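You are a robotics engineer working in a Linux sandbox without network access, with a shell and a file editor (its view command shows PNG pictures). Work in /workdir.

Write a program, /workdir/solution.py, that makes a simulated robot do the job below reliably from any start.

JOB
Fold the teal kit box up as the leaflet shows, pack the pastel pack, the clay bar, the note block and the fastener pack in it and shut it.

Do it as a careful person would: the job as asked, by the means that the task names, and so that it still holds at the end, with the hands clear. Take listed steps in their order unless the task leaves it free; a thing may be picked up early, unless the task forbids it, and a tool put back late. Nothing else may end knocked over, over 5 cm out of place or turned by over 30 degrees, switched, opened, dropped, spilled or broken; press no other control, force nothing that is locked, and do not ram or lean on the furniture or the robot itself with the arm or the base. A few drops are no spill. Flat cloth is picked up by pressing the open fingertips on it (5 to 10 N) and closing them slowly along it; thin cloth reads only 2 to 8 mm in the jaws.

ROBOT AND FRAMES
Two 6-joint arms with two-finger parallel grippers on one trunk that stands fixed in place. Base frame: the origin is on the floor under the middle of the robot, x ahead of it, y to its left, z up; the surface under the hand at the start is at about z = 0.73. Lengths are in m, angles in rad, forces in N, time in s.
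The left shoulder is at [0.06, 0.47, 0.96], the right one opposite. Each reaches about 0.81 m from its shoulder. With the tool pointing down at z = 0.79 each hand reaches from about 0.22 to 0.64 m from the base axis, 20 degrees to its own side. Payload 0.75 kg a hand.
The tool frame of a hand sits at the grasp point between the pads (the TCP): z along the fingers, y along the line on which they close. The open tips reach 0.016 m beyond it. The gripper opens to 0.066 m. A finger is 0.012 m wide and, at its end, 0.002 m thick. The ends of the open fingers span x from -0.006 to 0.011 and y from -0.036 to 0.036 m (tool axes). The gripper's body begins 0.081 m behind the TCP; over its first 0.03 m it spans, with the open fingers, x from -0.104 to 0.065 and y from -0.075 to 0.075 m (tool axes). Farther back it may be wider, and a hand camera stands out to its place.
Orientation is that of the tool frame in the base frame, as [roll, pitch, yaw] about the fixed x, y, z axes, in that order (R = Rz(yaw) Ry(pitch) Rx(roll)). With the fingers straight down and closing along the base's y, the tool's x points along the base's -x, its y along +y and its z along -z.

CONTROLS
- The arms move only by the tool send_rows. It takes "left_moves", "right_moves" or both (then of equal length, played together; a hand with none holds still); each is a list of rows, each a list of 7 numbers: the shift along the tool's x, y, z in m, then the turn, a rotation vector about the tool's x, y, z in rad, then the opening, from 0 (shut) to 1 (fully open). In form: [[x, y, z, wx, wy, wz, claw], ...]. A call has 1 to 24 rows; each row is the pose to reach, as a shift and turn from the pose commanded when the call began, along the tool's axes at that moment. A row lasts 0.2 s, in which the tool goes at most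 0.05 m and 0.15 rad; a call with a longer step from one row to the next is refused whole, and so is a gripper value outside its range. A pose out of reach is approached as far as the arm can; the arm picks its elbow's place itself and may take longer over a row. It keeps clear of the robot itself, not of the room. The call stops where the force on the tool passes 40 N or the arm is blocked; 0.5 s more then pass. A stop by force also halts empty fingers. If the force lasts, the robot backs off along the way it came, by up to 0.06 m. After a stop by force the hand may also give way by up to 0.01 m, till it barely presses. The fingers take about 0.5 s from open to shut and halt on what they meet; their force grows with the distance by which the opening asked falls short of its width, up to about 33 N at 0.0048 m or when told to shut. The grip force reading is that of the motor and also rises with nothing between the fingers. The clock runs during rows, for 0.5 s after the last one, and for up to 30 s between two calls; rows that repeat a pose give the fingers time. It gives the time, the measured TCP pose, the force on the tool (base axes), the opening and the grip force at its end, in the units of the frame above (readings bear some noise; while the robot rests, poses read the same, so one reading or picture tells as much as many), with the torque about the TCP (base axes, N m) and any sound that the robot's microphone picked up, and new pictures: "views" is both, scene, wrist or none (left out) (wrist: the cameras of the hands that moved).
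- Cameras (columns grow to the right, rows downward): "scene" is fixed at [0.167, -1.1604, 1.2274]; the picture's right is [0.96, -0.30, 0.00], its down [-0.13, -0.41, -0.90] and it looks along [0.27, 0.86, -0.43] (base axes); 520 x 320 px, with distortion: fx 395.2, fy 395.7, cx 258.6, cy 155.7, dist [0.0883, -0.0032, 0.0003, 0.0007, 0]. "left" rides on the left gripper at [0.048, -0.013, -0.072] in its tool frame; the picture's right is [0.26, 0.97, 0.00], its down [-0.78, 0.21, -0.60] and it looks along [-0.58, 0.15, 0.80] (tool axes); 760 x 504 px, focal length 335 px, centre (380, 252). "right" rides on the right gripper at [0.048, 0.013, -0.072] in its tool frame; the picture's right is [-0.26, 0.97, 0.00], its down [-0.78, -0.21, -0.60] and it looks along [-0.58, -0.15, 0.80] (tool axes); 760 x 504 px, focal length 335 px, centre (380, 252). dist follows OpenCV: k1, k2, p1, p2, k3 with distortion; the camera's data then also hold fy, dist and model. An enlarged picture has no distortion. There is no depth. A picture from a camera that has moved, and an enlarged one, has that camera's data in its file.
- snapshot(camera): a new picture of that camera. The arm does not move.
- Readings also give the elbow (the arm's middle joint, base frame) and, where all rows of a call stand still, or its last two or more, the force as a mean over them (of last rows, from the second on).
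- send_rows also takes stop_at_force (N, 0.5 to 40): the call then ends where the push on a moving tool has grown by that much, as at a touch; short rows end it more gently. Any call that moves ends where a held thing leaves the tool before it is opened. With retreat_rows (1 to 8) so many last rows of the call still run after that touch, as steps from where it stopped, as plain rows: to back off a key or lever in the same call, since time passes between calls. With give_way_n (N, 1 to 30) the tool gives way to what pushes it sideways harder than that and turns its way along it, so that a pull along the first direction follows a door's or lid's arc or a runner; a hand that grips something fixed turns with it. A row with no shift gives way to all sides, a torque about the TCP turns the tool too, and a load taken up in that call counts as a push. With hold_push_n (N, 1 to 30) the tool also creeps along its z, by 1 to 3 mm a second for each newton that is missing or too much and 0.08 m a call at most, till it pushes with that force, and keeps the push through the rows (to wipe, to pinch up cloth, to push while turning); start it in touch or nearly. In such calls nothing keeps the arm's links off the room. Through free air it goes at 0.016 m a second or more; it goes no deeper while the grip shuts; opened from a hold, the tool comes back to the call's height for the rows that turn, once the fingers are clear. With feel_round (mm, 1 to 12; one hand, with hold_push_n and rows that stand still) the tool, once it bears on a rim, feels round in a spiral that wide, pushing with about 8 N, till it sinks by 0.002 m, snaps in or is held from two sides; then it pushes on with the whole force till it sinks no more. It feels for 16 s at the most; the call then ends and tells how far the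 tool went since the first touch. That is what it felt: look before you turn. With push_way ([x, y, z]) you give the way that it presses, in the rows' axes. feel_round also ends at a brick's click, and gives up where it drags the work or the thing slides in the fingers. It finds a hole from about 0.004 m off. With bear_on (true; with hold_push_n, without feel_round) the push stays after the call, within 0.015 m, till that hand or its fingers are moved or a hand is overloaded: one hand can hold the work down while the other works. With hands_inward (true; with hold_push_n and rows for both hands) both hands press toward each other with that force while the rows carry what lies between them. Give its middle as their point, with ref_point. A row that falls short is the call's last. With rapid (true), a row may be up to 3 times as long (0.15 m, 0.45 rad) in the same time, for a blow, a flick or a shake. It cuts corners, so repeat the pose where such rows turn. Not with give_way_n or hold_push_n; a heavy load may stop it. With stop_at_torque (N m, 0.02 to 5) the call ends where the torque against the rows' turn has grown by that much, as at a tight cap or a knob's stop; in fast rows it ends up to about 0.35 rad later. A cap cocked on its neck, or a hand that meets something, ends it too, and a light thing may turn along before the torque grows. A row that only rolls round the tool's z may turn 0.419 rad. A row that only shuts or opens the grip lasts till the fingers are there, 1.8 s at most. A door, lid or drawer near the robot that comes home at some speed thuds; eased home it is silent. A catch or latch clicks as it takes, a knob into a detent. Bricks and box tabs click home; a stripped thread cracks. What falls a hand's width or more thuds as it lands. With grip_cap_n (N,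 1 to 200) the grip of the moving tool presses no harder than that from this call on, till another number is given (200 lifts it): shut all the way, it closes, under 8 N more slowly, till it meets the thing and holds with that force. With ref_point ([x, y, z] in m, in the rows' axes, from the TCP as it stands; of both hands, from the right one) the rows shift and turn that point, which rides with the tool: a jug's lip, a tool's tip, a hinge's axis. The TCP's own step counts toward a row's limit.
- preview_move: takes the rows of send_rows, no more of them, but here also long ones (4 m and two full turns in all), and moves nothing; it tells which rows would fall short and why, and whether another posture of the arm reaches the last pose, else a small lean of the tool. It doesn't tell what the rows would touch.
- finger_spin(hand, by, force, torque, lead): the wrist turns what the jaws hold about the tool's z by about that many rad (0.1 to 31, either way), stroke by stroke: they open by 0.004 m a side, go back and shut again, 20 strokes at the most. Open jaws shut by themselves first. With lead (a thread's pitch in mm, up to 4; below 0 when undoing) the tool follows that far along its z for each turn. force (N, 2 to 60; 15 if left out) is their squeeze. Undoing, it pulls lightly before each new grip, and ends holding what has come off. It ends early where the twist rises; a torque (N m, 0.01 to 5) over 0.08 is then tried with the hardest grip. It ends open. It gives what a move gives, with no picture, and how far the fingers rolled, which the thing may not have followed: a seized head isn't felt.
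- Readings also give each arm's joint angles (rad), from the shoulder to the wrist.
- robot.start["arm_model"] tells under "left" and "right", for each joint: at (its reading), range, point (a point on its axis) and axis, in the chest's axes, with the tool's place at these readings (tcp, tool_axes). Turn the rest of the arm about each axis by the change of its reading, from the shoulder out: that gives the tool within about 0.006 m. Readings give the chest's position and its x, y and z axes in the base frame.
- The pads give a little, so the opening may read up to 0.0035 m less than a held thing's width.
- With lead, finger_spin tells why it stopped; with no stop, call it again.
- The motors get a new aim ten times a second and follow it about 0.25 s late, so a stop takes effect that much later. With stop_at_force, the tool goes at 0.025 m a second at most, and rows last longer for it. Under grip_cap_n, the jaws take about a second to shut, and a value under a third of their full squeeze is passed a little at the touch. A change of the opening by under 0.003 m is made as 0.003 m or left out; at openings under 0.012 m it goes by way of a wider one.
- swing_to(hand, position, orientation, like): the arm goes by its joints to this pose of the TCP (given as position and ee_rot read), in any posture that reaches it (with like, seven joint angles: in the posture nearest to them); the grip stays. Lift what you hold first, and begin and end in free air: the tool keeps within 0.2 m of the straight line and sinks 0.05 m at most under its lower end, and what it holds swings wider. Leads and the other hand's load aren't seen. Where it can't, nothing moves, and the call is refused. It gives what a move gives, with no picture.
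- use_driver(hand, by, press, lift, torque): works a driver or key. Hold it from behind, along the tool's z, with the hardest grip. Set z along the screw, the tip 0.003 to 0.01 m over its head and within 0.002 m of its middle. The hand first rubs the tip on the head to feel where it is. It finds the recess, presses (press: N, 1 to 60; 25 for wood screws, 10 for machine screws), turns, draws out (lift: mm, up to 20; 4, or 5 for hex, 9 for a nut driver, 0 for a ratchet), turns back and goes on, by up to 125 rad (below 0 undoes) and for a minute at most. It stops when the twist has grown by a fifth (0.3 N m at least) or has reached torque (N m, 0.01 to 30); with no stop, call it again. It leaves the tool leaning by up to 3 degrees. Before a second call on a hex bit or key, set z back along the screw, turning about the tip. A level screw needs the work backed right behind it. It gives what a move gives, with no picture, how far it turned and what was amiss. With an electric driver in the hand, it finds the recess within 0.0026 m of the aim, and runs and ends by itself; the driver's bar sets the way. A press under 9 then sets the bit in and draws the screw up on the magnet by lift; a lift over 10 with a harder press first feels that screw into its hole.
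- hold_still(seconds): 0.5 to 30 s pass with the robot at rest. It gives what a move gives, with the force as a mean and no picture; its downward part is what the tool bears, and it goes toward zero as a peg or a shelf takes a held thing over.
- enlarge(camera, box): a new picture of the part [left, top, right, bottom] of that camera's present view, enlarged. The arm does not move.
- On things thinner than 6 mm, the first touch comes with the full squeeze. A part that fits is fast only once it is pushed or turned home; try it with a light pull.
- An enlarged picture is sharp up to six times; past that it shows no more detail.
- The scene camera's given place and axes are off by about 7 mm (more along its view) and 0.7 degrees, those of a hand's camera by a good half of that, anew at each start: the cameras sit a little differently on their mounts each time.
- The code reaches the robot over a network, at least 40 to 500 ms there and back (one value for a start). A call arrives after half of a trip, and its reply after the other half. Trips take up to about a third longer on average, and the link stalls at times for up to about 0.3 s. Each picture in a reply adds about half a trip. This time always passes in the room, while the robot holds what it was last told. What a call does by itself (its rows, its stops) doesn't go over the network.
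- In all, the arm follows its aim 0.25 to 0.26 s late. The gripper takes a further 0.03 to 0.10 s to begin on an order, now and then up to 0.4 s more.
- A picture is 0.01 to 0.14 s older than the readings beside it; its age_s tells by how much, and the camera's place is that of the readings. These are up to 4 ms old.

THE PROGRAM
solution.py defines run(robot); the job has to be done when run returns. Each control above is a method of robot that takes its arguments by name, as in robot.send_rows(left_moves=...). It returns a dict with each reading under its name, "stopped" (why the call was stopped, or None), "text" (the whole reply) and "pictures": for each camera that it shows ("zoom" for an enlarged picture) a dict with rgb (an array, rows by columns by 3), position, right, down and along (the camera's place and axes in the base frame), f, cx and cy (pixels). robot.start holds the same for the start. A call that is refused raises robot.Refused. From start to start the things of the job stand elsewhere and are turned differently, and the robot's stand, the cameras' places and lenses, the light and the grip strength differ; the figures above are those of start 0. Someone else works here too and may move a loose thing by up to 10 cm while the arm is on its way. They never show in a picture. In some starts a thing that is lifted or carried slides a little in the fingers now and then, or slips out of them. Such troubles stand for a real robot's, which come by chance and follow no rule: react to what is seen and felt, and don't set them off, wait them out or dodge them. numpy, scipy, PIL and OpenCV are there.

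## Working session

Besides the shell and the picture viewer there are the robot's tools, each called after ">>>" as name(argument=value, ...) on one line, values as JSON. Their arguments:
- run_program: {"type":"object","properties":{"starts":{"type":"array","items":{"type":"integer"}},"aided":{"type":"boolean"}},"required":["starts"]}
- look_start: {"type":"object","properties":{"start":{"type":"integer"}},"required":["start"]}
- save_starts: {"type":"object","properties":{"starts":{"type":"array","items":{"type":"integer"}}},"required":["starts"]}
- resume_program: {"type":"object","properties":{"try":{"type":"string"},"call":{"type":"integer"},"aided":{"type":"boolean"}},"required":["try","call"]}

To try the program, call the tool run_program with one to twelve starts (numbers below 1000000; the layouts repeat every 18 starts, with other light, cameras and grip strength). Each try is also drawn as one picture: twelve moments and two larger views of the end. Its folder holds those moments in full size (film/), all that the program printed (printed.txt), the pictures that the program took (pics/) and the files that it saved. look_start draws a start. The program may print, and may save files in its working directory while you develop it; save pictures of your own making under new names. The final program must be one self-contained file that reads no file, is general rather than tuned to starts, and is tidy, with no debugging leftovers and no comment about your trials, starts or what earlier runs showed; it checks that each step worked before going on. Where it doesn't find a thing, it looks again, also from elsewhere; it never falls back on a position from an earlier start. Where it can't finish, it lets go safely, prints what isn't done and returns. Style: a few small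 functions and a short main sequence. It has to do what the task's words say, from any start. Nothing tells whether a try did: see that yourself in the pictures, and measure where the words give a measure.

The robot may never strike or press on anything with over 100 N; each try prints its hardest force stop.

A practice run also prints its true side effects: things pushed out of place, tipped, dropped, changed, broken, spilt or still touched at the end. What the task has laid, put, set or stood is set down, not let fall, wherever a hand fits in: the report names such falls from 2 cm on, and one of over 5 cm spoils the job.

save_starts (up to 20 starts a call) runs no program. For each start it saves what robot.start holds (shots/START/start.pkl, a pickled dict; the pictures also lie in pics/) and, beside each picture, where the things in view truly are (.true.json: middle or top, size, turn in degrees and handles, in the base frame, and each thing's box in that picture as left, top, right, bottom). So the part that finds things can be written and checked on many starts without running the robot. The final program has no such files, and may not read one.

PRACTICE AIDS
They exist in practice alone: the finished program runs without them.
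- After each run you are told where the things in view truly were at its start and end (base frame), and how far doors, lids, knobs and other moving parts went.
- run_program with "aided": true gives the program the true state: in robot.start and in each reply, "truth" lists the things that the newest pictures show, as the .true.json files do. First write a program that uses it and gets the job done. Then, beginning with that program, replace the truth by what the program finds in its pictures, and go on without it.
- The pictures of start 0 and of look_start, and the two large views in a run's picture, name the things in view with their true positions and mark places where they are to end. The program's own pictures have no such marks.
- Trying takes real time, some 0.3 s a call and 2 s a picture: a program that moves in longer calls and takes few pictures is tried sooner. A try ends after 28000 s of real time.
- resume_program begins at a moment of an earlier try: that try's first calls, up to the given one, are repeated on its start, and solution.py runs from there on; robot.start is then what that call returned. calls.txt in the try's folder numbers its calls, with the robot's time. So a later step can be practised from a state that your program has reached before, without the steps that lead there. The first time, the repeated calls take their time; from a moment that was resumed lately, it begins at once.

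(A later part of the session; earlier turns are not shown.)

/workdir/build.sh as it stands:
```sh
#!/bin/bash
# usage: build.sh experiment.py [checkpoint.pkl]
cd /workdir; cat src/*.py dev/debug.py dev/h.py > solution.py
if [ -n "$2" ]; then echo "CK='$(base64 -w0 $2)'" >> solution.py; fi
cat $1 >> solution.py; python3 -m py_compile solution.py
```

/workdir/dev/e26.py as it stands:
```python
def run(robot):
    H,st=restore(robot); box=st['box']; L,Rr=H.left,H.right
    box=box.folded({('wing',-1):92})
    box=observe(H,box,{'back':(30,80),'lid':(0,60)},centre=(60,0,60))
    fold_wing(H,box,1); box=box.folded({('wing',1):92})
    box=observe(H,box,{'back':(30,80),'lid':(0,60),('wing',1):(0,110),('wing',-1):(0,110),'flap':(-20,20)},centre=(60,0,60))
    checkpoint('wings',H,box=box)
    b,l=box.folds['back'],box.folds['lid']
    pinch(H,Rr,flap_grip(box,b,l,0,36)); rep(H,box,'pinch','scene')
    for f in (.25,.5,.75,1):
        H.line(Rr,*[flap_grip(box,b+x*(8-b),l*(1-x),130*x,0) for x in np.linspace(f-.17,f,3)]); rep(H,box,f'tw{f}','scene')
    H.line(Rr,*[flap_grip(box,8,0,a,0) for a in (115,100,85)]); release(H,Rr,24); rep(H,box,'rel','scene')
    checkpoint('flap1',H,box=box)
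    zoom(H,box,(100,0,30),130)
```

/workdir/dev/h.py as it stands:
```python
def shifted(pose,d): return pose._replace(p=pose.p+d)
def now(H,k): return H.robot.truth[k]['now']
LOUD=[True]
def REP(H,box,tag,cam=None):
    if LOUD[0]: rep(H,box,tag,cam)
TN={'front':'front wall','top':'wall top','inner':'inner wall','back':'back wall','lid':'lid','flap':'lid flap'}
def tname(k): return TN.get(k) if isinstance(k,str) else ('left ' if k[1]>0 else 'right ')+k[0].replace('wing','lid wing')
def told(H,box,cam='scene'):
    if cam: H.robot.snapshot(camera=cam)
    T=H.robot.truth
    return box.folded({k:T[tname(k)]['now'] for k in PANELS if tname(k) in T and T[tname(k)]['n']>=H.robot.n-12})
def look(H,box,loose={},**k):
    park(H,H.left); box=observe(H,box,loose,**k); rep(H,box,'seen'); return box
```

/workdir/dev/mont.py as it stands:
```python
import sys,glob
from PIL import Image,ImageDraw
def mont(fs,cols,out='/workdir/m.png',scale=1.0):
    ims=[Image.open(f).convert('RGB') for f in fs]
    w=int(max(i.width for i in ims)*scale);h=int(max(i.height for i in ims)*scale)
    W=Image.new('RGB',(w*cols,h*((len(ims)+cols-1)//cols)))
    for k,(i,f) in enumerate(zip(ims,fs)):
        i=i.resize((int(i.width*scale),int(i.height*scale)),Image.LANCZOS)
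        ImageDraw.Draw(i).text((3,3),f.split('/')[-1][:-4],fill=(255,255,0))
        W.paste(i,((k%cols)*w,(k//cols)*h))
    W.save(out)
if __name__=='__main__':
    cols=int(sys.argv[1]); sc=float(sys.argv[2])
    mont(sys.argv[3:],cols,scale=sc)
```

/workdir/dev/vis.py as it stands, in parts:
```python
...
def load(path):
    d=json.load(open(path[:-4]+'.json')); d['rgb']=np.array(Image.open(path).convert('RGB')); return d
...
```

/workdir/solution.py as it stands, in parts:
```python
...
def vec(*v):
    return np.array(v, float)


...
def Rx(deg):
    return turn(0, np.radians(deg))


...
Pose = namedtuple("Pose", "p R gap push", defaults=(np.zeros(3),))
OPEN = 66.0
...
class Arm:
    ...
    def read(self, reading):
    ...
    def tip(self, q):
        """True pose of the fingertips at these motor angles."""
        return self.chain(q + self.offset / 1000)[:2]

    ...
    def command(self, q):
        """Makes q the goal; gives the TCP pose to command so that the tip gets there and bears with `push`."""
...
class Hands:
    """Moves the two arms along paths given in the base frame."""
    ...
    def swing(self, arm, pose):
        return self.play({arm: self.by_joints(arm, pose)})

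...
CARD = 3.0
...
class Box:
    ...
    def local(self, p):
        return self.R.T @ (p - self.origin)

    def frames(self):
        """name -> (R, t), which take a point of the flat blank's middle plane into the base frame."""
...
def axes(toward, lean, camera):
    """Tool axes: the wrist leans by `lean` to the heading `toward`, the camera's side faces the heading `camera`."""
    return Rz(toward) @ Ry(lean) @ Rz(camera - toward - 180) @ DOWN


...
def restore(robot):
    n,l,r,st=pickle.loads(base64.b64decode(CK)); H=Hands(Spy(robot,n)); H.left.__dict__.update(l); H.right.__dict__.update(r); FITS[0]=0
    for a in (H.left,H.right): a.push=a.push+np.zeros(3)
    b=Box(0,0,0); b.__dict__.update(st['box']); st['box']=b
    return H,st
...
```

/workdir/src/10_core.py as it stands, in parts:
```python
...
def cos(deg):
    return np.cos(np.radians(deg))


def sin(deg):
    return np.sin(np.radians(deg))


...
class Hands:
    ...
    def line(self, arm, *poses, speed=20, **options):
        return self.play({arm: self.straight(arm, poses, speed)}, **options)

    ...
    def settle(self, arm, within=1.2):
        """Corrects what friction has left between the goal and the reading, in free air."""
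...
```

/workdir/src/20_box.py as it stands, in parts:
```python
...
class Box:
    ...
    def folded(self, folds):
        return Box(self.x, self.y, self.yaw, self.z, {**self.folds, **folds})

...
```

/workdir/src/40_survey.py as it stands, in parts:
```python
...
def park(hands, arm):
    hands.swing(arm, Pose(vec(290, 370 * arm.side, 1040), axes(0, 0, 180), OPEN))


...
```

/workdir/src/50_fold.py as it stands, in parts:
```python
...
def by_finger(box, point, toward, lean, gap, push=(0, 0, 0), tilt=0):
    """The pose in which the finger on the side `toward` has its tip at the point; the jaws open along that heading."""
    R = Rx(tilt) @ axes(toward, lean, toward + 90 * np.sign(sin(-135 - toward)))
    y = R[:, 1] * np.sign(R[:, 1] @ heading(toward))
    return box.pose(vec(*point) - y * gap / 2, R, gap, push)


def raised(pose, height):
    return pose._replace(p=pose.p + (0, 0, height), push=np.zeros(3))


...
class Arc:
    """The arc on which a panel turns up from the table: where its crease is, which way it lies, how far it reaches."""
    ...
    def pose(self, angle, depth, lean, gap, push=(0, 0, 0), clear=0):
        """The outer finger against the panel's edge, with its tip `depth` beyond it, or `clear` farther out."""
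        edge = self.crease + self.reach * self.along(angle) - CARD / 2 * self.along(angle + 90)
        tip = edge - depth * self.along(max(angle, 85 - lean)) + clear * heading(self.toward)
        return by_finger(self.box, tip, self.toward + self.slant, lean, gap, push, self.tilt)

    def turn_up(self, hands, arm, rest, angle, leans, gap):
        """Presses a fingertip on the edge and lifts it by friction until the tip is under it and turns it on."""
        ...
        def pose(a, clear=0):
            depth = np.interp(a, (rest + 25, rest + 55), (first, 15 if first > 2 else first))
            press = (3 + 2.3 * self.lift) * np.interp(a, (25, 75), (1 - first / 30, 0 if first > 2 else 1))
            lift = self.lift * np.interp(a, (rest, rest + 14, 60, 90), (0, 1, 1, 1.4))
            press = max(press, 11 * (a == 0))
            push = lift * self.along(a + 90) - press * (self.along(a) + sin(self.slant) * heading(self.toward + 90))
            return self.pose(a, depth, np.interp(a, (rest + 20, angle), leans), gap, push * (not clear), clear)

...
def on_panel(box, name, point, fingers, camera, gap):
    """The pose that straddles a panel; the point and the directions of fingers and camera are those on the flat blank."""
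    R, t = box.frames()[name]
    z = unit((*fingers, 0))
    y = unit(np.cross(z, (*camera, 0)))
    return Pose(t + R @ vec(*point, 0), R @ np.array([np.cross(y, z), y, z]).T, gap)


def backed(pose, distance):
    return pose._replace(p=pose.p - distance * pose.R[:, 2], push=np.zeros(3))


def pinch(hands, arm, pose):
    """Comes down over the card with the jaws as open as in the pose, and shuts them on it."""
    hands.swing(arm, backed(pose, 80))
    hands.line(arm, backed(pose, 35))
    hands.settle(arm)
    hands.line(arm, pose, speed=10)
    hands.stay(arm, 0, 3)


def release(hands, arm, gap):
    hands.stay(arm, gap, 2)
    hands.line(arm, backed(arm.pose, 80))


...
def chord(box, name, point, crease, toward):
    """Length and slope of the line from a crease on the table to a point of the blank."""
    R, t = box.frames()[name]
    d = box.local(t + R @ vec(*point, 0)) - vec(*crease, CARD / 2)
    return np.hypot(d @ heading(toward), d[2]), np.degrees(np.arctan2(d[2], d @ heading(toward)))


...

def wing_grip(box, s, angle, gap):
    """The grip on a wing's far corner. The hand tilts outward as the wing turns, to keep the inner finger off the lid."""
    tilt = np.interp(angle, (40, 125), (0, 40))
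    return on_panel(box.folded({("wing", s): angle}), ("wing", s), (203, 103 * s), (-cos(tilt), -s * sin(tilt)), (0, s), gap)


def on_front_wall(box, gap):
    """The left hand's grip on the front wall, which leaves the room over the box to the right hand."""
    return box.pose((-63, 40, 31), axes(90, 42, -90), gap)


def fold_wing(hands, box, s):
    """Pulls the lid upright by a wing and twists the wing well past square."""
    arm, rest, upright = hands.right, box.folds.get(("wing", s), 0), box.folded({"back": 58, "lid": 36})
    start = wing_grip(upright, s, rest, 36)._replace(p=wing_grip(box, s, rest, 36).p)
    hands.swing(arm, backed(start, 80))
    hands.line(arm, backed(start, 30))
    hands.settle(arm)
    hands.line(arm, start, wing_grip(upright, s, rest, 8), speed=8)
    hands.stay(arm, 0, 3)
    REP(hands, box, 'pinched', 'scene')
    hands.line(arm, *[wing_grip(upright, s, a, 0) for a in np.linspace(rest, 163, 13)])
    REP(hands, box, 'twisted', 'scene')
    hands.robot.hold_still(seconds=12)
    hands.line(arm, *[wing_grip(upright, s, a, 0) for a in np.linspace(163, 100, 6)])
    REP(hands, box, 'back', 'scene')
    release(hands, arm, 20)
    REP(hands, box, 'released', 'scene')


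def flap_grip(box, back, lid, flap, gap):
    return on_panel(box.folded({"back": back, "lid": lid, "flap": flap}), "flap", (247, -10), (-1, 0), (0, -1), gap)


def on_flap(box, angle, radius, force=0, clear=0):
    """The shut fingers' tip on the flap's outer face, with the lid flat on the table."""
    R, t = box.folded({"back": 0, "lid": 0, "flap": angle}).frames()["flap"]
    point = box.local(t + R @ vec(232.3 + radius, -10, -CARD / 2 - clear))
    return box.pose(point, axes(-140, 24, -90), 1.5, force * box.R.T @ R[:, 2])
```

```bash
cd /workdir; python3 - <<'E'
s=open('src/50_fold.py').read()
s=s.replace('''    start = wing_grip(upright, s, rest, 36)._replace(p=wing_grip(box, s, rest, 36).p)
    hands.swing(arm, backed(start, 80))
''','''    start = Pose(wing_grip(box, s, rest, 0).p, Rx(12 * (s > 0)) @ wing_grip(upright, s, rest, 0).R, 40)
    hands.swing(arm, backed(start, 70))
''')
open('src/50_fold.py','w').write(s)
E
cat > dev/dry.py <<'E'
"""Dry run of solution.py's kinematics: a robot that reaches every command."""
import sys,pickle,numpy as np,re
exec(open('/workdir/solution.py').read()); OFFLINE=True
def _play(self,paths,**o):
    for arm,path in paths.items():
        for q,g,p in path:
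            if np.abs(q-arm.goal).max()>.45: print('   jump',arm.name,np.degrees(q-arm.goal).round(),arm.tip(q)[0])
            arm.goal=arm.q=q; arm.gap=g; arm.push=p
        if min(q[2] for q,_,_ in path)<.5: print('   near full reach',arm.name,arm.tip(q)[0])
    return True
Hands.play=_play
class R:
    start=pickle.load(open('/workdir/shots/7/start.pkl','rb')); Refused=Exception
    def __getattr__(s,k): return lambda **kw: s.start
def observe(H,box,*a,**k): return box
def rep(H,box,tag,cam=None): print(tag,end='; ')
def zoom(*a,**k): pass
def shot(*a,**k): pass
def checkpoint(*a,**k): pass
def DEBUG_FIT(*a): pass
run(R())
E
./build.sh dev/e26.py runs/051_start7/ck_wing1.pkl; sed -i 's/^    box=box.folded({(.wing.,-1):92})$/    box=box.folded({("wing",-1):92,"lid":22})/' dev/e26.py; ./build.sh dev/e26.py runs/051_start7/ck_wing1.pkl; python3 dev/dry.py
```

```text
pinched;    jump right [ -3.  -0.   0.  33.  -4. -39.] [385.7 -53.6 861.5]
   jump right [ -3.   0.  -0.  50.   1. -57.] [388.1 -55.5 861.7]
   jump right [ -3.   1.  -1.  19.   5. -26.] [390.9 -56.7 861.9]
twisted;    jump right [  3.  -0.   1. -42.  -2.  49.] [386.2 -54.  861.6]
   jump right [  3.   0.  -0. -39.   3.  45.] [383.9 -52.4 861.4]
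back; released; Traceback (most recent call last):
  File "/workdir/dev/dry.py", line 21, in <module>
    run(R())
    ~~~^^^^^
  File "<string>", line 1035, in run
  File "<string>", line 781, in pinch
  File "<string>", line 262, in swing
  File "<string>", line 242, in by_joints
Failed: the right hand cannot reach [ 497. -120.  965.]
```

```bash
cd /workdir; python3 - <<'E'
s=open('src/50_fold.py').read()
s=s.replace('''def pinch(hands, arm, pose):
    """Comes down over the card with the jaws as open as in the pose, and shuts them on it."""
    hands.swing(arm, backed(pose, 80))
    hands.line(arm, backed(pose, 35))
    hands.settle(arm)
    hands.line(arm, pose, speed=10)
''','''def pinch(hands, arm, pose, *then):
    """Comes down over the card with the jaws as open as in the pose, goes on through `then`, and shuts them on it."""
    hands.swing(arm, backed(pose, 75))
    hands.line(arm, backed(pose, 35))
    hands.settle(arm)
    hands.line(arm, pose, *then, speed=10)
''')
i=s.index('def wing_grip('); j=s.index('def on_front_wall'); 
s=s[:i]+s[j:]
i=s.index('def fold_wing('); j=s.index('def flap_grip')
s=s[:i]+'''def wing_grip(box, s, angle, gap):
    """The grip on a wing's far corner. The hand tilts outward as the wing turns, to keep the inner finger off the lid."""
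    tilt = np.interp(angle, (40, 135), (0, 40))
    return on_panel(box.folded({("wing", s): angle}), ("wing", s), (203, 103 * s), (-cos(tilt), -s * sin(tilt)), (0, s), gap)


def fold_wing(hands, box, s):
    """Pulls the lid upright by a wing and twists the wing well past square."""
    def grip(angle, gap=0):
        back = np.interp(angle, (30, 110), (0, 1))
        return wing_grip(box.folded({"back": 58 - 6 * back, "lid": 36 - 10 * back}), s, angle, gap)

    arm, rest = hands.right, box.folds.get(("wing", s), 0)
    pinch(hands, arm, Pose(wing_grip(box, s, rest, 0).p, Rx(12 * (s > 0)) @ grip(rest).R, 40), grip(rest, 10))
    REP(hands, box, 'pinched', 'scene')
    hands.line(arm, *[grip(a) for a in np.linspace(rest, 163, 13)])
    REP(hands, box, 'twisted', 'scene')
    hands.robot.hold_still(seconds=12)
    hands.line(arm, *[grip(a) for a in np.linspace(163, 100, 6)])
    REP(hands, box, 'back', 'scene')
    release(hands, arm, 20)
    REP(hands, box, 'released', 'scene')


'''+s[j:]
open('src/50_fold.py','w').write(s)
s=open('dev/e26.py').read()
s=s.replace("pinch(H,Rr,flap_grip(box,b,l,0,36));","g=flap_grip(box,58,36,0,10); pinch(H,Rr,Pose(flap_grip(box,b,l,0,0).p,g.R,44),g); b,l=58,36;")
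open('dev/e26.py','w').write(s)
s=open('dev/dry.py').read()
s=s.replace("        if min(q[2]","        if min(abs(q[4]) for q,_,_ in path)<.3: print('   near singular',arm.name,round(np.degrees(min(q[4] for q,_,_ in path))))\n        if min(q[2]")
open('dev/dry.py','w').write(s)
E
./build.sh dev/e26.py runs/051_start7/ck_wing1.pkl; python3 dev/dry.py
```

```text
pinched; twisted; back; released; pinch; tw0.25; tw0.5; tw0.75; tw1;    near full reach right [ 544.6 -119.2  850.5]
rel; 
```

```bash
cd /workdir; python3 - <<'E'
s=open('dev/e26.py').read()
s=s.replace("(115,100,85)","(118,105)")
s=s.replace("    zoom(H,box,(100,0,30),130)\n","""    zoom(H,box,(100,0,30),130)
    box=observe(H,box.folded({'back':10,'lid':0,'flap':65}),{'back':(0,60),'lid':(-10,40),'flap':(30,100)},centre=(110,0,20))
    checkpoint('flap2',H,box=box)
""")
open('dev/e26.py','w').write(s)
E
./build.sh dev/e26.py runs/051_start7/ck_wing1.pkl; python3 dev/dry.py
```

```text
pinched; twisted; back; released; pinch; tw0.25; tw0.5; tw0.75; tw1; rel; 
```

>>> resume_program(try="runs/051_start7", call=454, aided=true)

```text
start 7: the program ran to its end; ended at 1106 s after 53 calls; force stops 0; side effects: kit box front is still touched; kit box inner is still touched; picture: runs/053_start7/film.png
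truly, at the start (base frame, m): teal kit box middle [0.335, -0.153, 0.731], turned -84.0 degrees; pastel pack middle [0.423, 0.202, 0.747], turned -82.0 degrees; teal kit box inside top [0.337, -0.152, 0.733], turned -84.0 degrees; clay bar middle [0.333, 0.19, 0.748], turned -82.0 degrees; note block middle [0.436, 0.1, 0.747], turned -82.0 degrees; fastener pack middle [0.347, 0.088, 0.748], turned -82.0 degrees; school goods board middle [0.384, 0.151, 0.734], turned -82.0 degrees; teal kit box left front ear middle [0.235, -0.06, 0.731], turned to -0.0 degrees (shut 90.0, open 0.0); teal kit box left side middle [0.325, -0.05, 0.731], turned to 0.0 degrees (shut 90.0, open 0.0); teal kit box front wall middle [0.248, -0.162, 0.731], turned to -0.0 degrees (shut 90.0, open 0.0); teal kit box wall top middle [0.223, -0.164, 0.731], turned to -0.0 degrees (shut 90.0, open 0.0); teal kit box inner wall middle [0.198, -0.167, 0.731], turned to -0.0 degrees (shut 90.0, open 0.0); teal kit box left back ear middle [0.412, -0.041, 0.731], turned to 0.0 degrees (shut 90.0, open 0.0); teal kit box left lid wing middle [0.499, -0.042, 0.731], turned to 0.0 degrees (shut 90.0, open 0.0); teal kit box back wall middle [0.423, -0.143, 0.731], turned to -0.0 degrees (shut 90.0, open 0.0); teal kit box right front ear middle [0.256, -0.265, 0.731], turned to -0.0 degrees (shut 90.0, open 0.0)
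truly, at the end (base frame, m): teal kit box middle [0.314, -0.115, 0.731], turned -89.0 degrees; pastel pack middle [0.423, 0.202, 0.747], turned -82.0 degrees; teal kit box inside top [0.315, -0.115, 0.733], turned -89.0 degrees; clay bar middle [0.333, 0.19, 0.748], turned -82.0 degrees; note block middle [0.436, 0.1, 0.747], turned -82.0 degrees; fastener pack middle [0.347, 0.088, 0.748], turned -82.0 degrees; teal kit box wall top middle [0.25, -0.116, 0.775], turned to 83.6 degrees (shut 90.0, open 0.0); teal kit box inner wall middle [0.254, -0.116, 0.754], turned to 97.0 degrees (shut 90.0, open 0.0); teal kit box front wall middle [0.247, -0.116, 0.753], turned to 89.7 degrees (shut 90.0, open 0.0); teal kit box left side middle [0.313, -0.034, 0.753], turned to 91.1 degrees (shut 90.0, open 0.0); teal kit box left back ear middle [0.377, -0.058, 0.752], turned to 88.9 degrees (shut 90.0, open 0.0); teal kit box right side middle [0.315, -0.196, 0.753], turned to 91.6 degrees (shut 90.0, open 0.0); teal kit box back wall middle [0.402, -0.114, 0.736], turned to 11.2 degrees (shut 90.0, open 0.0); teal kit box right back ear middle [0.378, -0.171, 0.752], turned to 89.7 degrees (shut 90.0, open 0.0); teal kit box left lid wing middle [0.467, -0.037, 0.788], turned to 91.9 degrees (shut 90.0, open 0.0); teal kit box lid middle [0.474, -0.113, 0.774], turned to 21.8 degrees (shut 90.0, open 0.0)
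truly, parts that move: teal kit box left front ear turns from 90 (shut) to 0 (open) degrees: -0 at the start, -0 to -0 on the way, -0 at the end; teal kit box left side turns from 90 (shut) to 0 (open) degrees: 0 at the start, 0 to 91.5 on the way, 91.1 at the end; teal kit box front wall turns from 90 (shut) to 0 (open) degrees: -0 at the start, -0 to 90 on the way, 89.7 at the end; teal kit box wall top turns from 90 (shut) to 0 (open) degrees: -0 at the start, -0 to 83.6 on the way, 83.6 at the end; teal kit box inner wall turns from 90 (shut) to 0 (open) degrees: -0 at the start, -0 to 97 on the way, 97 at the end; teal kit box left back ear turns from 90 (shut) to 0 (open) degrees: 0 at the start, 0 to 89 on the way, 88.9 at the end; teal kit box left lid wing turns from 90 (shut) to 0 (open) degrees: 0 at the start, 0 to 153.6 on the way, 91.9 at the end; teal kit box back wall turns from 90 (shut) to 0 (open) degrees: -0 at the start, -0 to 58.3 on the way, 11.2 at the end
  fit1: 319.7 -112.6 0.1 front=89~1 top=85~3 inner=94~3 back=47~1 lid=21~1 LS=94~1 LFE=88~3 LBE=91~3 RS=97~1 RFE=86~1 RBE=89~3 RLW=93~2 n=294/391
[465] pinched: back=58 front=90 inner=97 LBE=89 LS=92 lid=34 RBE=90? RLW=92? RS=92 top=84 box(-7 -2 -0 y-0 t0) |l -64 39 29 e -1 -1 -0 F -0 1 6 w8.6 g33
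[468] twisted: LLW=153 lid=15 flap=-13 box(-6 -2 1 y1 t0) |l -63 39 29 e -1 -2 -0 F 0 -2 5 w8.6 g34
[471] back: LLW=101 lid=18 flap=1 box(-7 -3 1 y-0 t0) |l -64 38 29 e -1 -2 -0 F 2 -2 3 w8.6 g33
[474] released: back=47 LLW=92 lid=22 box(-7 -3 -0 y-0 t0) |l -64 38 29 e -1 -2 -0 F 0 -0 6 w8.6 g33
  fit2: 319.8 -113.5 0.3 front=89~1 top=85~3 inner=94~3 back=48~1 lid=20~2 flap=2~4 LS=95~1 LFE=88~3 LBE=91~3 LLW=94~2 RS=97~1 RFE=86~1 RBE=89~3 RLW=96~2 n=262/390
checkpoint wings at call 480
[488] pinch: lid=34 box(-7 -1 1 y-0 t0) |l -63 40 29 e -1 -2 -0 F 1 -0 5 w8.6 g33
[490] tw0.25: lid=32 flap=28 box(-6 -1 1 y1 t0) |l -63 40 29 e -1 -2 -0 F -0 -1 4 w8.6 g33
[492] tw0.5: lid=29 flap=60 box(-6 -1 -0 y1 t0) |l -63 40 29 e -1 -2 -0 F 1 -1 4 w8.6 g33
[494] tw0.75: back=11 lid=23 flap=92 box(-6 -1 -0 y1 t0) |l -63 40 29 e -1 -2 -0 F -0 -0 5 w8.6 g33 |r 204 -8 89 e -1 2 -0 F -0 1 4 w1.9 g33
[496] tw1: back=-0 lid=12 flap=125 box(-6 -1 -0 y1 t0) |l -63 40 29 e -1 -2 -0 F 1 0 5 w8.6 g33 |r 221 -8 36 e 1 2 2 F 1 1 3 w1.9 g33
[500] rel: back=11 lid=22 flap=66 box(-6 -1 -0 y1 t0) |l -63 40 29 e -1 -2 -0 F 0 -1 5 w8.6 g33
checkpoint flap1 at call 500
  fit3: 321.3 -112.0 0.6 front=88~1 top=85~3 inner=94~3 back=12~1 lid=21~2 flap=69~1 LS=96~1 LFE=88~3 LBE=91~3 LLW=93~1 RS=96~1 RFE=86~3 RBE=89~3 RLW=97~1 n=266/322
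checkpoint flap2 at call 507
```

```bash
cd /workdir
python3 - <<'E'
s=open('src/50_fold.py').read()
i=s.index('def on_flap(')
s=s[:i]+'''def on_flap(box, back, lid, flap, push=(0, 0, 0), clear=0):
    """The back of the shut fingers on the flap's edge."""
    R, t = box.folded({"back": back, "lid": lid, "flap": flap}).frames()["flap"]
    return box.pose(box.local(t + R @ vec(266.6, -10, -CARD / 2)) + (17, 0, clear - 4), axes(180, 44, -90), 1.5, push)


def on_lid(box, back, lid, lean, push=(0, 0, 0), clear=0):
    """The far fingertip on the lid's outer face, near the flap."""
    R, t = box.folded({"back": back, "lid": lid}).frames()["lid"]
    return by_finger(box, box.local(t + R @ vec(216, -15, -CARD / 2 - clear)), 0, lean, OPEN, push, 15)
'''
open('src/50_fold.py','w').write(s)
E
cat > dev/e27.py <<'E'
def run(robot):
    H,st=restore(robot); box=st['box']; L,Rr=H.left,H.right
    f=[box.folds[k] for k in ('back','lid','flap')]
    H.swing(Rr,on_flap(box,*f,clear=70)); H.line(Rr,on_flap(box,*f,clear=12)); H.settle(Rr)
    for a,p in (((f[0]/2,f[1]*.8,f[2]+12),(0,0,-2)),((2,10,100),(-2,0,-3)),((0,2,125),(-3,0,-5)),((0,0,148),(-3,0,-7)),((0,0,162),(-2,0,-9))):
        H.line(Rr,on_flap(box,*a,p),speed=6); rep(H,box,str(np.round(a)),'scene')
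    H.robot.hold_still(seconds=12); zoom(H,box,(150,0,30),100)
    H.line(Rr,on_flap(box,0,0,135),on_flap(box,2,5,110),on_flap(box,12,14,98,clear=15),speed=8); rep(H,box,'off','scene')
    H.line(Rr,raised(Rr.pose,60))
    box=observe(H,box.folded({'back':10,'lid':10,'flap':98}),{'back':(0,60),'lid':(-10,40),'flap':(60,120)},centre=(110,0,20))
    checkpoint('folded',H,box=box)
    reach,rest=chord(box,'lid',(232.3,0),(66.5,0),0)
    Arc(box,(66.5,-15),0,reach-2,200,tilt=20).turn_up(H,Rr,rest,85,(2,2),OPEN)
    for b,l in ((85,20),(88,35),(89,48)):
        H.line(Rr,on_lid(box,b,l,5,(-1,0,-1)),speed=8); rep(H,box,f'{b} {l}','scene')
    checkpoint('half',H,box=box)
    release(H,L,26); rep(H,box,'holder off','scene')
    for b,l in ((89,60),(89,70),(89,77),(89,84),(90,90)):
        H.line(Rr,on_lid(box,b,l,10,(0,0,-3)),speed=5); rep(H,box,f'{b} {l}','scene')
    zoom(H,box,(0,0,30),100)
    for n in (8,16):
        H.line(Rr,on_lid(box,90,90,10,(0,0,-n)),speed=3); rep(H,box,f'{n}N','scene')
    H.line(Rr,raised(Rr.pose,60),speed=5); rep(H,box,'free','right'); zoom(H,box,(0,0,30),100)
E
./build.sh dev/e27.py runs/053_start7/ck_flap2.pkl; python3 dev/dry.py
```

```text
[ 6. 17. 81.]; [  2  10 100]; [  0   2 125]; [  0   0 148]; [  0   0 162]; off; preload; turned; 85 20; 88 35; 89 48; holder off; 89 60; 89 70; 89 77; 89 84; 90 90; 8N; 16N; free; 
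```

>>> resume_program(try="runs/053_start7", call=507, aided=true)

```text
start 7: the program ran to its end; ended at 1210 s after 60 calls; force stops 3, the hardest at 42 N; side effects: kit box front is still touched; kit box lid is still touched; picture: runs/054_start7/film.png
truly, at the start (base frame, m): teal kit box middle [0.335, -0.153, 0.731], turned -84.0 degrees; pastel pack middle [0.423, 0.202, 0.747], turned -82.0 degrees; teal kit box inside top [0.337, -0.152, 0.733], turned -84.0 degrees; clay bar middle [0.333, 0.19, 0.748], turned -82.0 degrees; note block middle [0.436, 0.1, 0.747], turned -82.0 degrees; fastener pack middle [0.347, 0.088, 0.748], turned -82.0 degrees; school goods board middle [0.384, 0.151, 0.734], turned -82.0 degrees; teal kit box left front ear middle [0.235, -0.06, 0.731], turned to -0.0 degrees (shut 90.0, open 0.0); teal kit box left side middle [0.325, -0.05, 0.731], turned to 0.0 degrees (shut 90.0, open 0.0); teal kit box front wall middle [0.248, -0.162, 0.731], turned to -0.0 degrees (shut 90.0, open 0.0); teal kit box wall top middle [0.223, -0.164, 0.731], turned to -0.0 degrees (shut 90.0, open 0.0); teal kit box inner wall middle [0.198, -0.167, 0.731], turned to -0.0 degrees (shut 90.0, open 0.0); teal kit box left back ear middle [0.412, -0.041, 0.731], turned to 0.0 degrees (shut 90.0, open 0.0); teal kit box left lid wing middle [0.499, -0.042, 0.731], turned to 0.0 degrees (shut 90.0, open 0.0); teal kit box back wall middle [0.423, -0.143, 0.731], turned to -0.0 degrees (shut 90.0, open 0.0); teal kit box right front ear middle [0.256, -0.265, 0.731], turned to -0.0 degrees (shut 90.0, open 0.0)
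truly, at the end (base frame, m): teal kit box middle [0.264, -0.093, 0.731], turned -107.0 degrees; pastel pack middle [0.423, 0.202, 0.747], turned -82.0 degrees; teal kit box inside top [0.266, -0.094, 0.733], turned -107.0 degrees; clay bar middle [0.333, 0.19, 0.748], turned -82.0 degrees; note block middle [0.436, 0.1, 0.747], turned -82.0 degrees; teal kit box lid flap middle [0.275, -0.097, 0.872], turned to 84.5 degrees (shut 90.0, open 0.0); teal kit box left side middle [0.288, -0.015, 0.753], turned to 89.2 degrees (shut 90.0, open 0.0); teal kit box lid middle [0.318, -0.11, 0.825], turned to 54.0 degrees (shut 90.0, open 0.0); teal kit box right lid wing middle [0.28, -0.179, 0.819], turned to 90.8 degrees (shut 90.0, open 0.0); teal kit box wall top middle [0.203, -0.075, 0.774], turned to 91.9 degrees (shut 90.0, open 0.0); teal kit box inner wall middle [0.207, -0.076, 0.753], turned to 87.2 degrees (shut 90.0, open 0.0); teal kit box front wall middle [0.2, -0.074, 0.753], turned to 89.3 degrees (shut 90.0, open 0.0); teal kit box right side middle [0.24, -0.171, 0.753], turned to 91.5 degrees (shut 90.0, open 0.0); teal kit box right back ear middle [0.308, -0.166, 0.752], turned to 89.3 degrees (shut 90.0, open 0.0); teal kit box back wall middle [0.337, -0.116, 0.751], turned to 64.2 degrees (shut 90.0, open 0.0); school goods board middle [0.384, 0.151, 0.734], turned -82.0 degrees
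truly, parts that move: teal kit box left front ear turns from 90 (shut) to 0 (open) degrees: -0 at the start, -0 to -0 on the way, -0 at the end; teal kit box left side turns from 90 (shut) to 0 (open) degrees: 0 at the start, 0 to 91.5 on the way, 89.2 at the end; teal kit box front wall turns from 90 (shut) to 0 (open) degrees: -0 at the start, -0 to 90 on the way, 89.3 at the end; teal kit box wall top turns from 90 (shut) to 0 (open) degrees: -0 at the start, -0 to 91.9 on the way, 91.9 at the end; teal kit box inner wall turns from 90 (shut) to 0 (open) degrees: -0 at the start, -0 to 98.2 on the way, 87.2 at the end; teal kit box left back ear turns from 90 (shut) to 0 (open) degrees: 0 at the start, 0 to 90 on the way, 88.2 at the end; teal kit box left lid wing turns from 90 (shut) to 0 (open) degrees: 0 at the start, 0 to 153.6 on the way, 90.6 at the end; teal kit box back wall turns from 90 (shut) to 0 (open) degrees: -0 at the start, -0 to 90.6 on the way, 64.2 at the end
7 -3 -0 y-1 t0) |l -65 39 29 e -1 -2 -0 F 0 -1 5 w8.6 g34 |r 217 -11 9 e -4 -1 -8 F 5 2 5 w1.6 g0
[519] [  0   0 162]: flap=172 box(-7 -3 -0 y-1 t0) |l -65 39 29 e -1 -2 -0 F 1 -2 5 w8.6 g32 |r 215 -11 7 e -2 -1 -3 F -0 -2 14 w1.0 g0
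[524] off: back=21 lid=9 flap=126 box(3 1 2 y1 t1) |l -56 41 29 e 8 1 -0 F 3 -1 6 w8.6 g32 |r 206 -1 94 e -12 9 -10 F 1 7 -8 w3.2 g2
  fit1: 320.8 -114.2 -1.1 front=87~1 top=85~3 inner=94~3 back=13~1 lid=15~2 flap=94~1 LS=93~1 LFE=88~3 LBE=91~3 LLW=92~1 RS=96~1 RFE=86~3 RBE=89~3 RLW=96~1 n=250/291
checkpoint folded at call 531
[538] preload: back=14 LS=89 lid=15 flap=90 box(-8 -2 -0 y1 t0) |l -66 39 29 e -1 -2 -0 F 2 0 5 w8.6 g33 |r 179 -15 50 e -2 0 -2 F 12 6 -2 w65.9 g1
[540] turned: back=62 lid=32 box(-8 -2 1 y1 t0) |l -66 39 29 e -1 -2 -0 F 1 -1 5 w8.6 g33
[542] 85 20: back=73 lid=37 box(-8 -2 1 y1 t0) |l -66 39 29 e -1 -2 -0 F 1 -1 5 w8.6 g33
[544] 88 35: back=83 lid=42 box(-8 -2 1 y1 t0) |l -66 39 29 e -1 -2 -0 F 0 1 6 w8.6 g33
[546] 89 48: back=91 lid=47 box(-8 -2 1 y1 t0) |l -66 39 29 e -1 -2 -0 F 0 -1 5 w8.6 g33
checkpoint half at call 546
[549] holder off: top=82 box(-9 -3 -0 y-6 t0) |l -70 93 90 e -3 -2 1 F 3 -5 -4 w26.6 g0
[551] 89 60: lid=59 box(-11 -4 -0 y-6 t0) |l -70 93 90 e -4 -1 1 F 2 -5 -5 w26.6 g0 |r -57 -18 103 e -1 -1 -3 F 0 2 2 w65.9 g0
[553] 89 70: lid=68 box(-11 -5 -0 y-6 t0) |l -70 93 90 e -4 -1 1 F 2 -6 -5 w26.6 g0 |r -64 -19 88 e 0 -2 -2 F 2 1 3 w65.9 g0
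[555] 89 77: lid=75 flap=88 box(-11 -4 -0 y-6 t0) |l -70 93 90 e -4 -1 1 F 1 -4 -4 w26.6 g0 |r -65 -18 80 e 3 -2 3 F 2 -2 12 w65.6 g0
[557] 89 84: inner=95 lid=79 flap=83 top=84 box(-11 -1 -0 y-7 t0) |l -70 94 90 e -3 -1 1 F 2 -4 -4 w26.6 g0 |r -61 -15 79 e 9 1 14 F -1 -9 31 w64.6 g0
   ! 558 stopped in row 3 (right hand): the force on the tool passed its limit at 42 N (the readings are
[559] 90 90: inner=90 top=89 box(-9 5 -0 y-6 t0) |l -70 94 90 e -4 0 1 F -1 2 -1 w26.6 g0 |r -60 -9 78 e 0 0 0 F -1 2 2 w65.6 g0
   ! 561 stopped in row 10 (right hand): the force on the tool passed its limit at 40 N (the readings ar
[562] 8N: RFE=90 box(-9 5 -0 y-6 t0) |l -70 94 90 e -4 -0 1 F 1 -1 2 w26.6 g0 |r -60 -9 78 e 0 0 0 F -1 -2 3 w65.6 g0
   ! 563 stopped in row 10 (right hand): the force on the tool passed its limit at 42 N (the readings ar
[564] 16N: inner=87 top=92 box(-9 5 -0 y-6 t0) |l -70 94 90 e -4 -0 1 F 1 -0 -1 w26.6 g0 |r -59 -8 77 e 0 0 0 F -3 -2 3 w65.6 g0
[566] free: back=64 lid=54 box(-57 21 -0 y-16 t0) |l -70 94 90 e -4 0 1 F 0 1 1 w26.6 g0
```

```bash
cd /workdir; head -5 runs/054_start7/printed.txt | cut -c1-200; ls runs/054_start7/pics | grep zoom.png | tail -3; python3 dev/mont.py 2 0.9 $(ls runs/054_start7/pics/*zoom.png | tail -3)
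```

```text
[511] [ 6. 17. 81.]: back=2 front=90 inner=97 LBE=89 LLW=92 LS=91 lid=22 flap=80 RBE=90? RLW=92 RS=92 top=84 box(-7 -3 -0 y0 t0) |l -65 39 29 e -1 -2 -0 F 0 -0 5 w8.6 g33 |r 233 -9 82 e -1 1 -1 F -2 -
[513] [  2  10 100]: back=-0 lid=12 flap=106 box(-7 -3 -0 y0 t0) |l -65 39 29 e -1 -2 -0 F 1 0 5 w8.6 g33 |r 232 -9 54 e -3 1 -3 F -3 -3 4 w2.2 g0
[515] [  0   2 125]: lid=1 flap=141 box(-7 -3 -0 y-1 t0) |l -65 39 29 e -1 -2 -0 F -0 0 5 w8.6 g33 |r 224 -10 21 e -6 0 -9 F 4 2 3 w1.9 g0
[517] [  0   0 148]: flap=166 box(-7 -3 -0 y-1 t0) |l -65 39 29 e -1 -2 -0 F 0 -1 5 w8.6 g34 |r 217 -11 9 e -4 -1 -8 F 5 2 5 w1.6 g0
[519] [  0   0 162]: flap=172 box(-7 -3 -0 y-1 t0) |l -65 39 29 e -1 -2 -0 F 1 -2 5 w8.6 g32 |r 215 -11 7 e -2 -1 -3 F -0 -2 14 w1.0 g0
587_zoom.png
625_zoom.png
632_zoom.png
```

View /workdir/m.png

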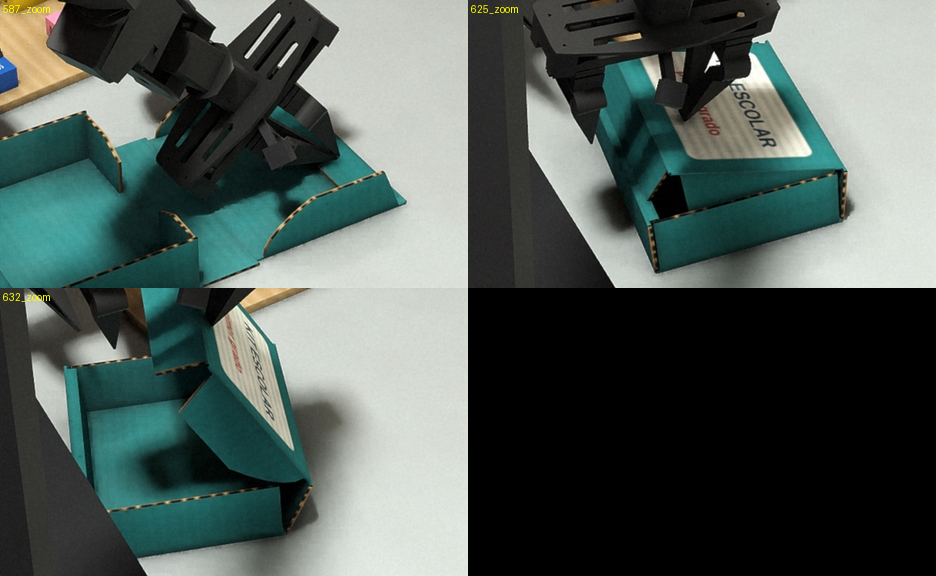

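```bash
cd /workdir
python3 - <<'E'
s=open('src/50_fold.py').read()
i=s.index('def on_lid(')
s=s[:i]+'''def on_lid(box, back, lid, along, lean, gap=OPEN, push=(0, 0, 0)):
    """The far fingertip on the lid's outer face, `along` from its hinge."""
    R, t = box.folded({"back": back, "lid": lid}).frames()["lid"]
    return by_finger(box, box.local(t + R @ vec(109.6 + along, -15, -CARD / 2)), 0, lean, gap, push, 10)
'''
open('src/50_fold.py','w').write(s)
E
cat > dev/e28.py <<'E'
def run(robot):
    H,st=restore(robot); box=st['box']; L,Rr=H.left,H.right
    reach,rest=chord(box,'lid',(232.3,0),(66.5,0),0); LOUD[0]=False
    Arc(box,(66.5,-15),0,reach-2,200,tilt=20).turn_up(H,Rr,rest,85,(2,2),OPEN)
    H.line(Rr,on_lid(box,75,32,104,5),on_lid(box,84,42,100,5,push=(-1,0,-1)),speed=8); rep(H,box,'126','scene')
    release(H,L,18); park(H,L); rep(H,box,'holder off','scene')
    checkpoint('half',H,box=box)
    for b,l,a,lean,gap in ((89,50,92,3,66),(90,60,84,0,66),(90,67,78,-3,52),(90,71,76,-5,42),(90,75,76,-5,42),(90,79,76,-3,44),(90,83,80,4,60),(90,90,88,10,66)):
        H.line(Rr,on_lid(box,b,l,a,lean,gap,(0,0,-3)),speed=5); rep(H,box,f'{b} {l}','scene')
        if l==71: zoom(H,box,(0,0,30),100)
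    for n in (8,16):
        H.line(Rr,on_lid(box,90,90,88,10,66,(0,0,-n)),speed=3); rep(H,box,f'{n}N','scene')
    zoom(H,box,(0,0,30),100); checkpoint('pressed',H,box=box)
    H.line(Rr,raised(Rr.pose,15),speed=3); rep(H,box,'free','scene'); zoom(H,box,(0,0,30),100)
E
./build.sh dev/e28.py runs/054_start7/ck_folded.pkl; python3 dev/dry.py
```

```text
126; holder off; 89 50; 90 60; 90 67; 90 71; 90 75; 90 79; 90 83; 90 90; 8N; 16N; free; 
```

>>> resume_program(try="runs/054_start7", call=531, aided=true)

```text
start 7: the program ran to its end; ended at 1213 s after 40 calls; force stops 0; side effects: kit box front is still touched; kit box lid is still touched; kit box flap is still touched; picture: runs/055_start7/film.png
truly, at the start (base frame, m): teal kit box middle [0.335, -0.153, 0.731], turned -84.0 degrees; pastel pack middle [0.423, 0.202, 0.747], turned -82.0 degrees; teal kit box inside top [0.337, -0.152, 0.733], turned -84.0 degrees; clay bar middle [0.333, 0.19, 0.748], turned -82.0 degrees; note block middle [0.436, 0.1, 0.747], turned -82.0 degrees; fastener pack middle [0.347, 0.088, 0.748], turned -82.0 degrees; school goods board middle [0.384, 0.151, 0.734], turned -82.0 degrees; teal kit box left front ear middle [0.235, -0.06, 0.731], turned to -0.0 degrees (shut 90.0, open 0.0); teal kit box left side middle [0.325, -0.05, 0.731], turned to 0.0 degrees (shut 90.0, open 0.0); teal kit box front wall middle [0.248, -0.162, 0.731], turned to -0.0 degrees (shut 90.0, open 0.0); teal kit box wall top middle [0.223, -0.164, 0.731], turned to -0.0 degrees (shut 90.0, open 0.0); teal kit box inner wall middle [0.198, -0.167, 0.731], turned to -0.0 degrees (shut 90.0, open 0.0); teal kit box left back ear middle [0.412, -0.041, 0.731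], turned to 0.0 degrees (shut 90.0, open 0.0); teal kit box left lid wing middle [0.499, -0.042, 0.731], turned to 0.0 degrees (shut 90.0, open 0.0); teal kit box back wall middle [0.423, -0.143, 0.731], turned to -0.0 degrees (shut 90.0, open 0.0); teal kit box right front ear middle [0.256, -0.265, 0.731], turned to -0.0 degrees (shut 90.0, open 0.0)
truly, at the end (base frame, m): teal kit box middle [0.242, -0.109, 0.732], turned -90.0 degrees; pastel pack middle [0.423, 0.202, 0.747], turned -82.0 degrees; teal kit box inside top [0.244, -0.109, 0.733], turned -90.0 degrees; clay bar middle [0.333, 0.19, 0.748], turned -82.0 degrees; note block middle [0.436, 0.1, 0.747], turned -82.0 degrees; fastener pack middle [0.347, 0.088, 0.748], turned -82.0 degrees; teal kit box lid middle [0.283, -0.11, 0.831], turned to 24.4 degrees (shut 90.0, open 0.0); teal kit box right lid wing middle [0.266, -0.186, 0.826], turned to 91.3 degrees (shut 90.0, open 0.0); teal kit box lid flap middle [0.25, -0.109, 0.87], turned to 132.6 degrees (shut 90.0, open 0.0); teal kit box back wall middle [0.309, -0.109, 0.753], turned to 90.6 degrees (shut 90.0, open 0.0); teal kit box right back ear middle [0.305, -0.166, 0.752], turned to 90.0 degrees (shut 90.0, open 0.0); teal kit box right side middle [0.242, -0.19, 0.753], turned to 91.5 degrees (shut 90.0, open 0.0); teal kit box left lid wing middle [0.267, -0.033, 0.827], turned to 91.7 degrees (shut 90.0, open 0.0); teal kit box wall top middle [0.179, -0.109, 0.775], turned to 81.7 degrees (shut 90.0, open 0.0); teal kit box left back ear middle [0.306, -0.052, 0.754], turned to 90.0 degrees (shut 90.0, open 0.0); teal kit box inner wall middle [0.183, -0.109, 0.754], turned to 97.2 degrees (shut 90.0, open 0.0)
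truly, parts that move: teal kit box left front ear turns from 90 (shut) to 0 (open) degrees: -0 at the start, -0 to -0 on the way, -0 at the end; teal kit box left side turns from 90 (shut) to 0 (open) degrees: 0 at the start, 0 to 91.1 on the way, 88.7 at the end; teal kit box front wall turns from 90 (shut) to 0 (open) degrees: -0 at the start, -0 to 90.1 on the way, 90.1 at the end; teal kit box wall top turns from 90 (shut) to 0 (open) degrees: -0 at the start, -0 to 83.7 on the way, 81.7 at the end; teal kit box inner wall turns from 90 (shut) to 0 (open) degrees: -0 at the start, -0 to 98.2 on the way, 97.2 at the end; teal kit box left back ear turns from 90 (shut) to 0 (open) degrees: 0 at the start, 0 to 90.2 on the way, 90 at the end; teal kit box left lid wing turns from 90 (shut) to 0 (open) degrees: 0 at the start, 0 to 91.9 on the way, 91.7 at the end; teal kit box back wall turns from 90 (shut) to 0 (open) degrees: -0 at the start, -0 to 90.6 on the way, 90.6 at the end
[541] 126: back=82 front=90 inner=98 LBE=89 LLW=92 LS=89 lid=45 flap=90 RBE=90 RLW=91 RS=92 top=82 box(-8 -2 -0 y1 t0) |l -66 39 29 e -1 -2 -0 F 1 -0 6 w8.6 g34
[545] holder off: lid=40 box(-18 -1 -0 y-3 t0)
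checkpoint half at call 545
[547] 89 50: back=86 lid=38 box(-33 1 -0 y-5 t0) |r -33 -17 109 e 1 -1 1 F 2 -0 4 w65.9 g0
[549] 90 60: back=91 flap=103 box(-40 1 -0 y-6 t0) |r -35 -18 87 e 3 -3 -1 F 2 -1 6 w65.9 g1
[551] 90 67: lid=42 flap=144 box(-49 3 -0 y-7 t0) |r -30 -17 74 e 1 -2 -2 F 1 -0 7 w51.5 g1
[553] 90 71: back=82 lid=47 flap=152 box(-52 3 -0 y-5 t0) |r -20 -16 73 e 6 -1 5 F -1 -4 14 w42.2 g6
[557] 90 75: back=77 lid=53 RFE=90 box(-53 4 -0 y-5 t0) |r -17 -15 72 e 11 -0 8 F 2 -3 17 w43.2 g7
[559] 90 79: back=80 lid=46 box(-60 4 -0 y-3 t0) |r -20 -15 66 e 10 0 6 F -1 -5 13 w45.4 g6
[561] 90 83: back=91 lid=31 flap=141 box(-66 4 -0 y-2 t0) |r -33 -14 62 e 9 2 4 F -1 -2 9 w60.8 g3
[563] 90 90: flap=145 box(-73 4 -0 y-2 t0) |r -38 -13 60 e 16 3 8 F 1 -4 14 w64.6 g4
[565] 8N:  box(-74 5 -0 y-2 t0) |r -38 -13 60 e 16 3 8 F 3 -3 21 w65.0 g4
[567] 16N:  box(-74 5 -0 y-2 t0) |r -39 -13 60 e 15 3 8 F 2 -1 27 w65.3 g6
checkpoint pressed at call 568
[570] free: lid=24 flap=133 box(-79 5 1 y0 t0) |r -44 -17 68 e 10 -1 2 F 3 1 -4 w64.3 g2
```

```bash
cd /workdir; python3 - <<'E'
s=open('dev/e28.py').read()
s=s.replace("""on_lid(box,84,42,100,5,push=(-1,0,-1)),speed=8); rep(H,box,'126','scene')
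    release(H,L,18);""","""on_lid(box,85,40,108,5,push=(-1,0,-1)),on_lid(box,90,49,106,5,push=(-1,0,-1)),speed=8); rep(H,box,'138','scene')
    H.line(L,L.pose._replace(p=L.pose.p-box.R@vec(3,0,0),gap=16,push=np.zeros(3))); release(H,L,16);""")
s=s.replace("((89,50,92,3,66),(90,60,84,0,66),","((90,55,98,3,66),(90,61,88,0,66),")
open('dev/e28.py','w').write(s)
E
./build.sh dev/e28.py runs/054_start7/ck_folded.pkl; python3 dev/dry.py
```

```text
138; holder off; 90 55; 90 61; 90 67; 90 71; 90 75; 90 79; 90 83; 90 90; 8N; 16N; free; 
```

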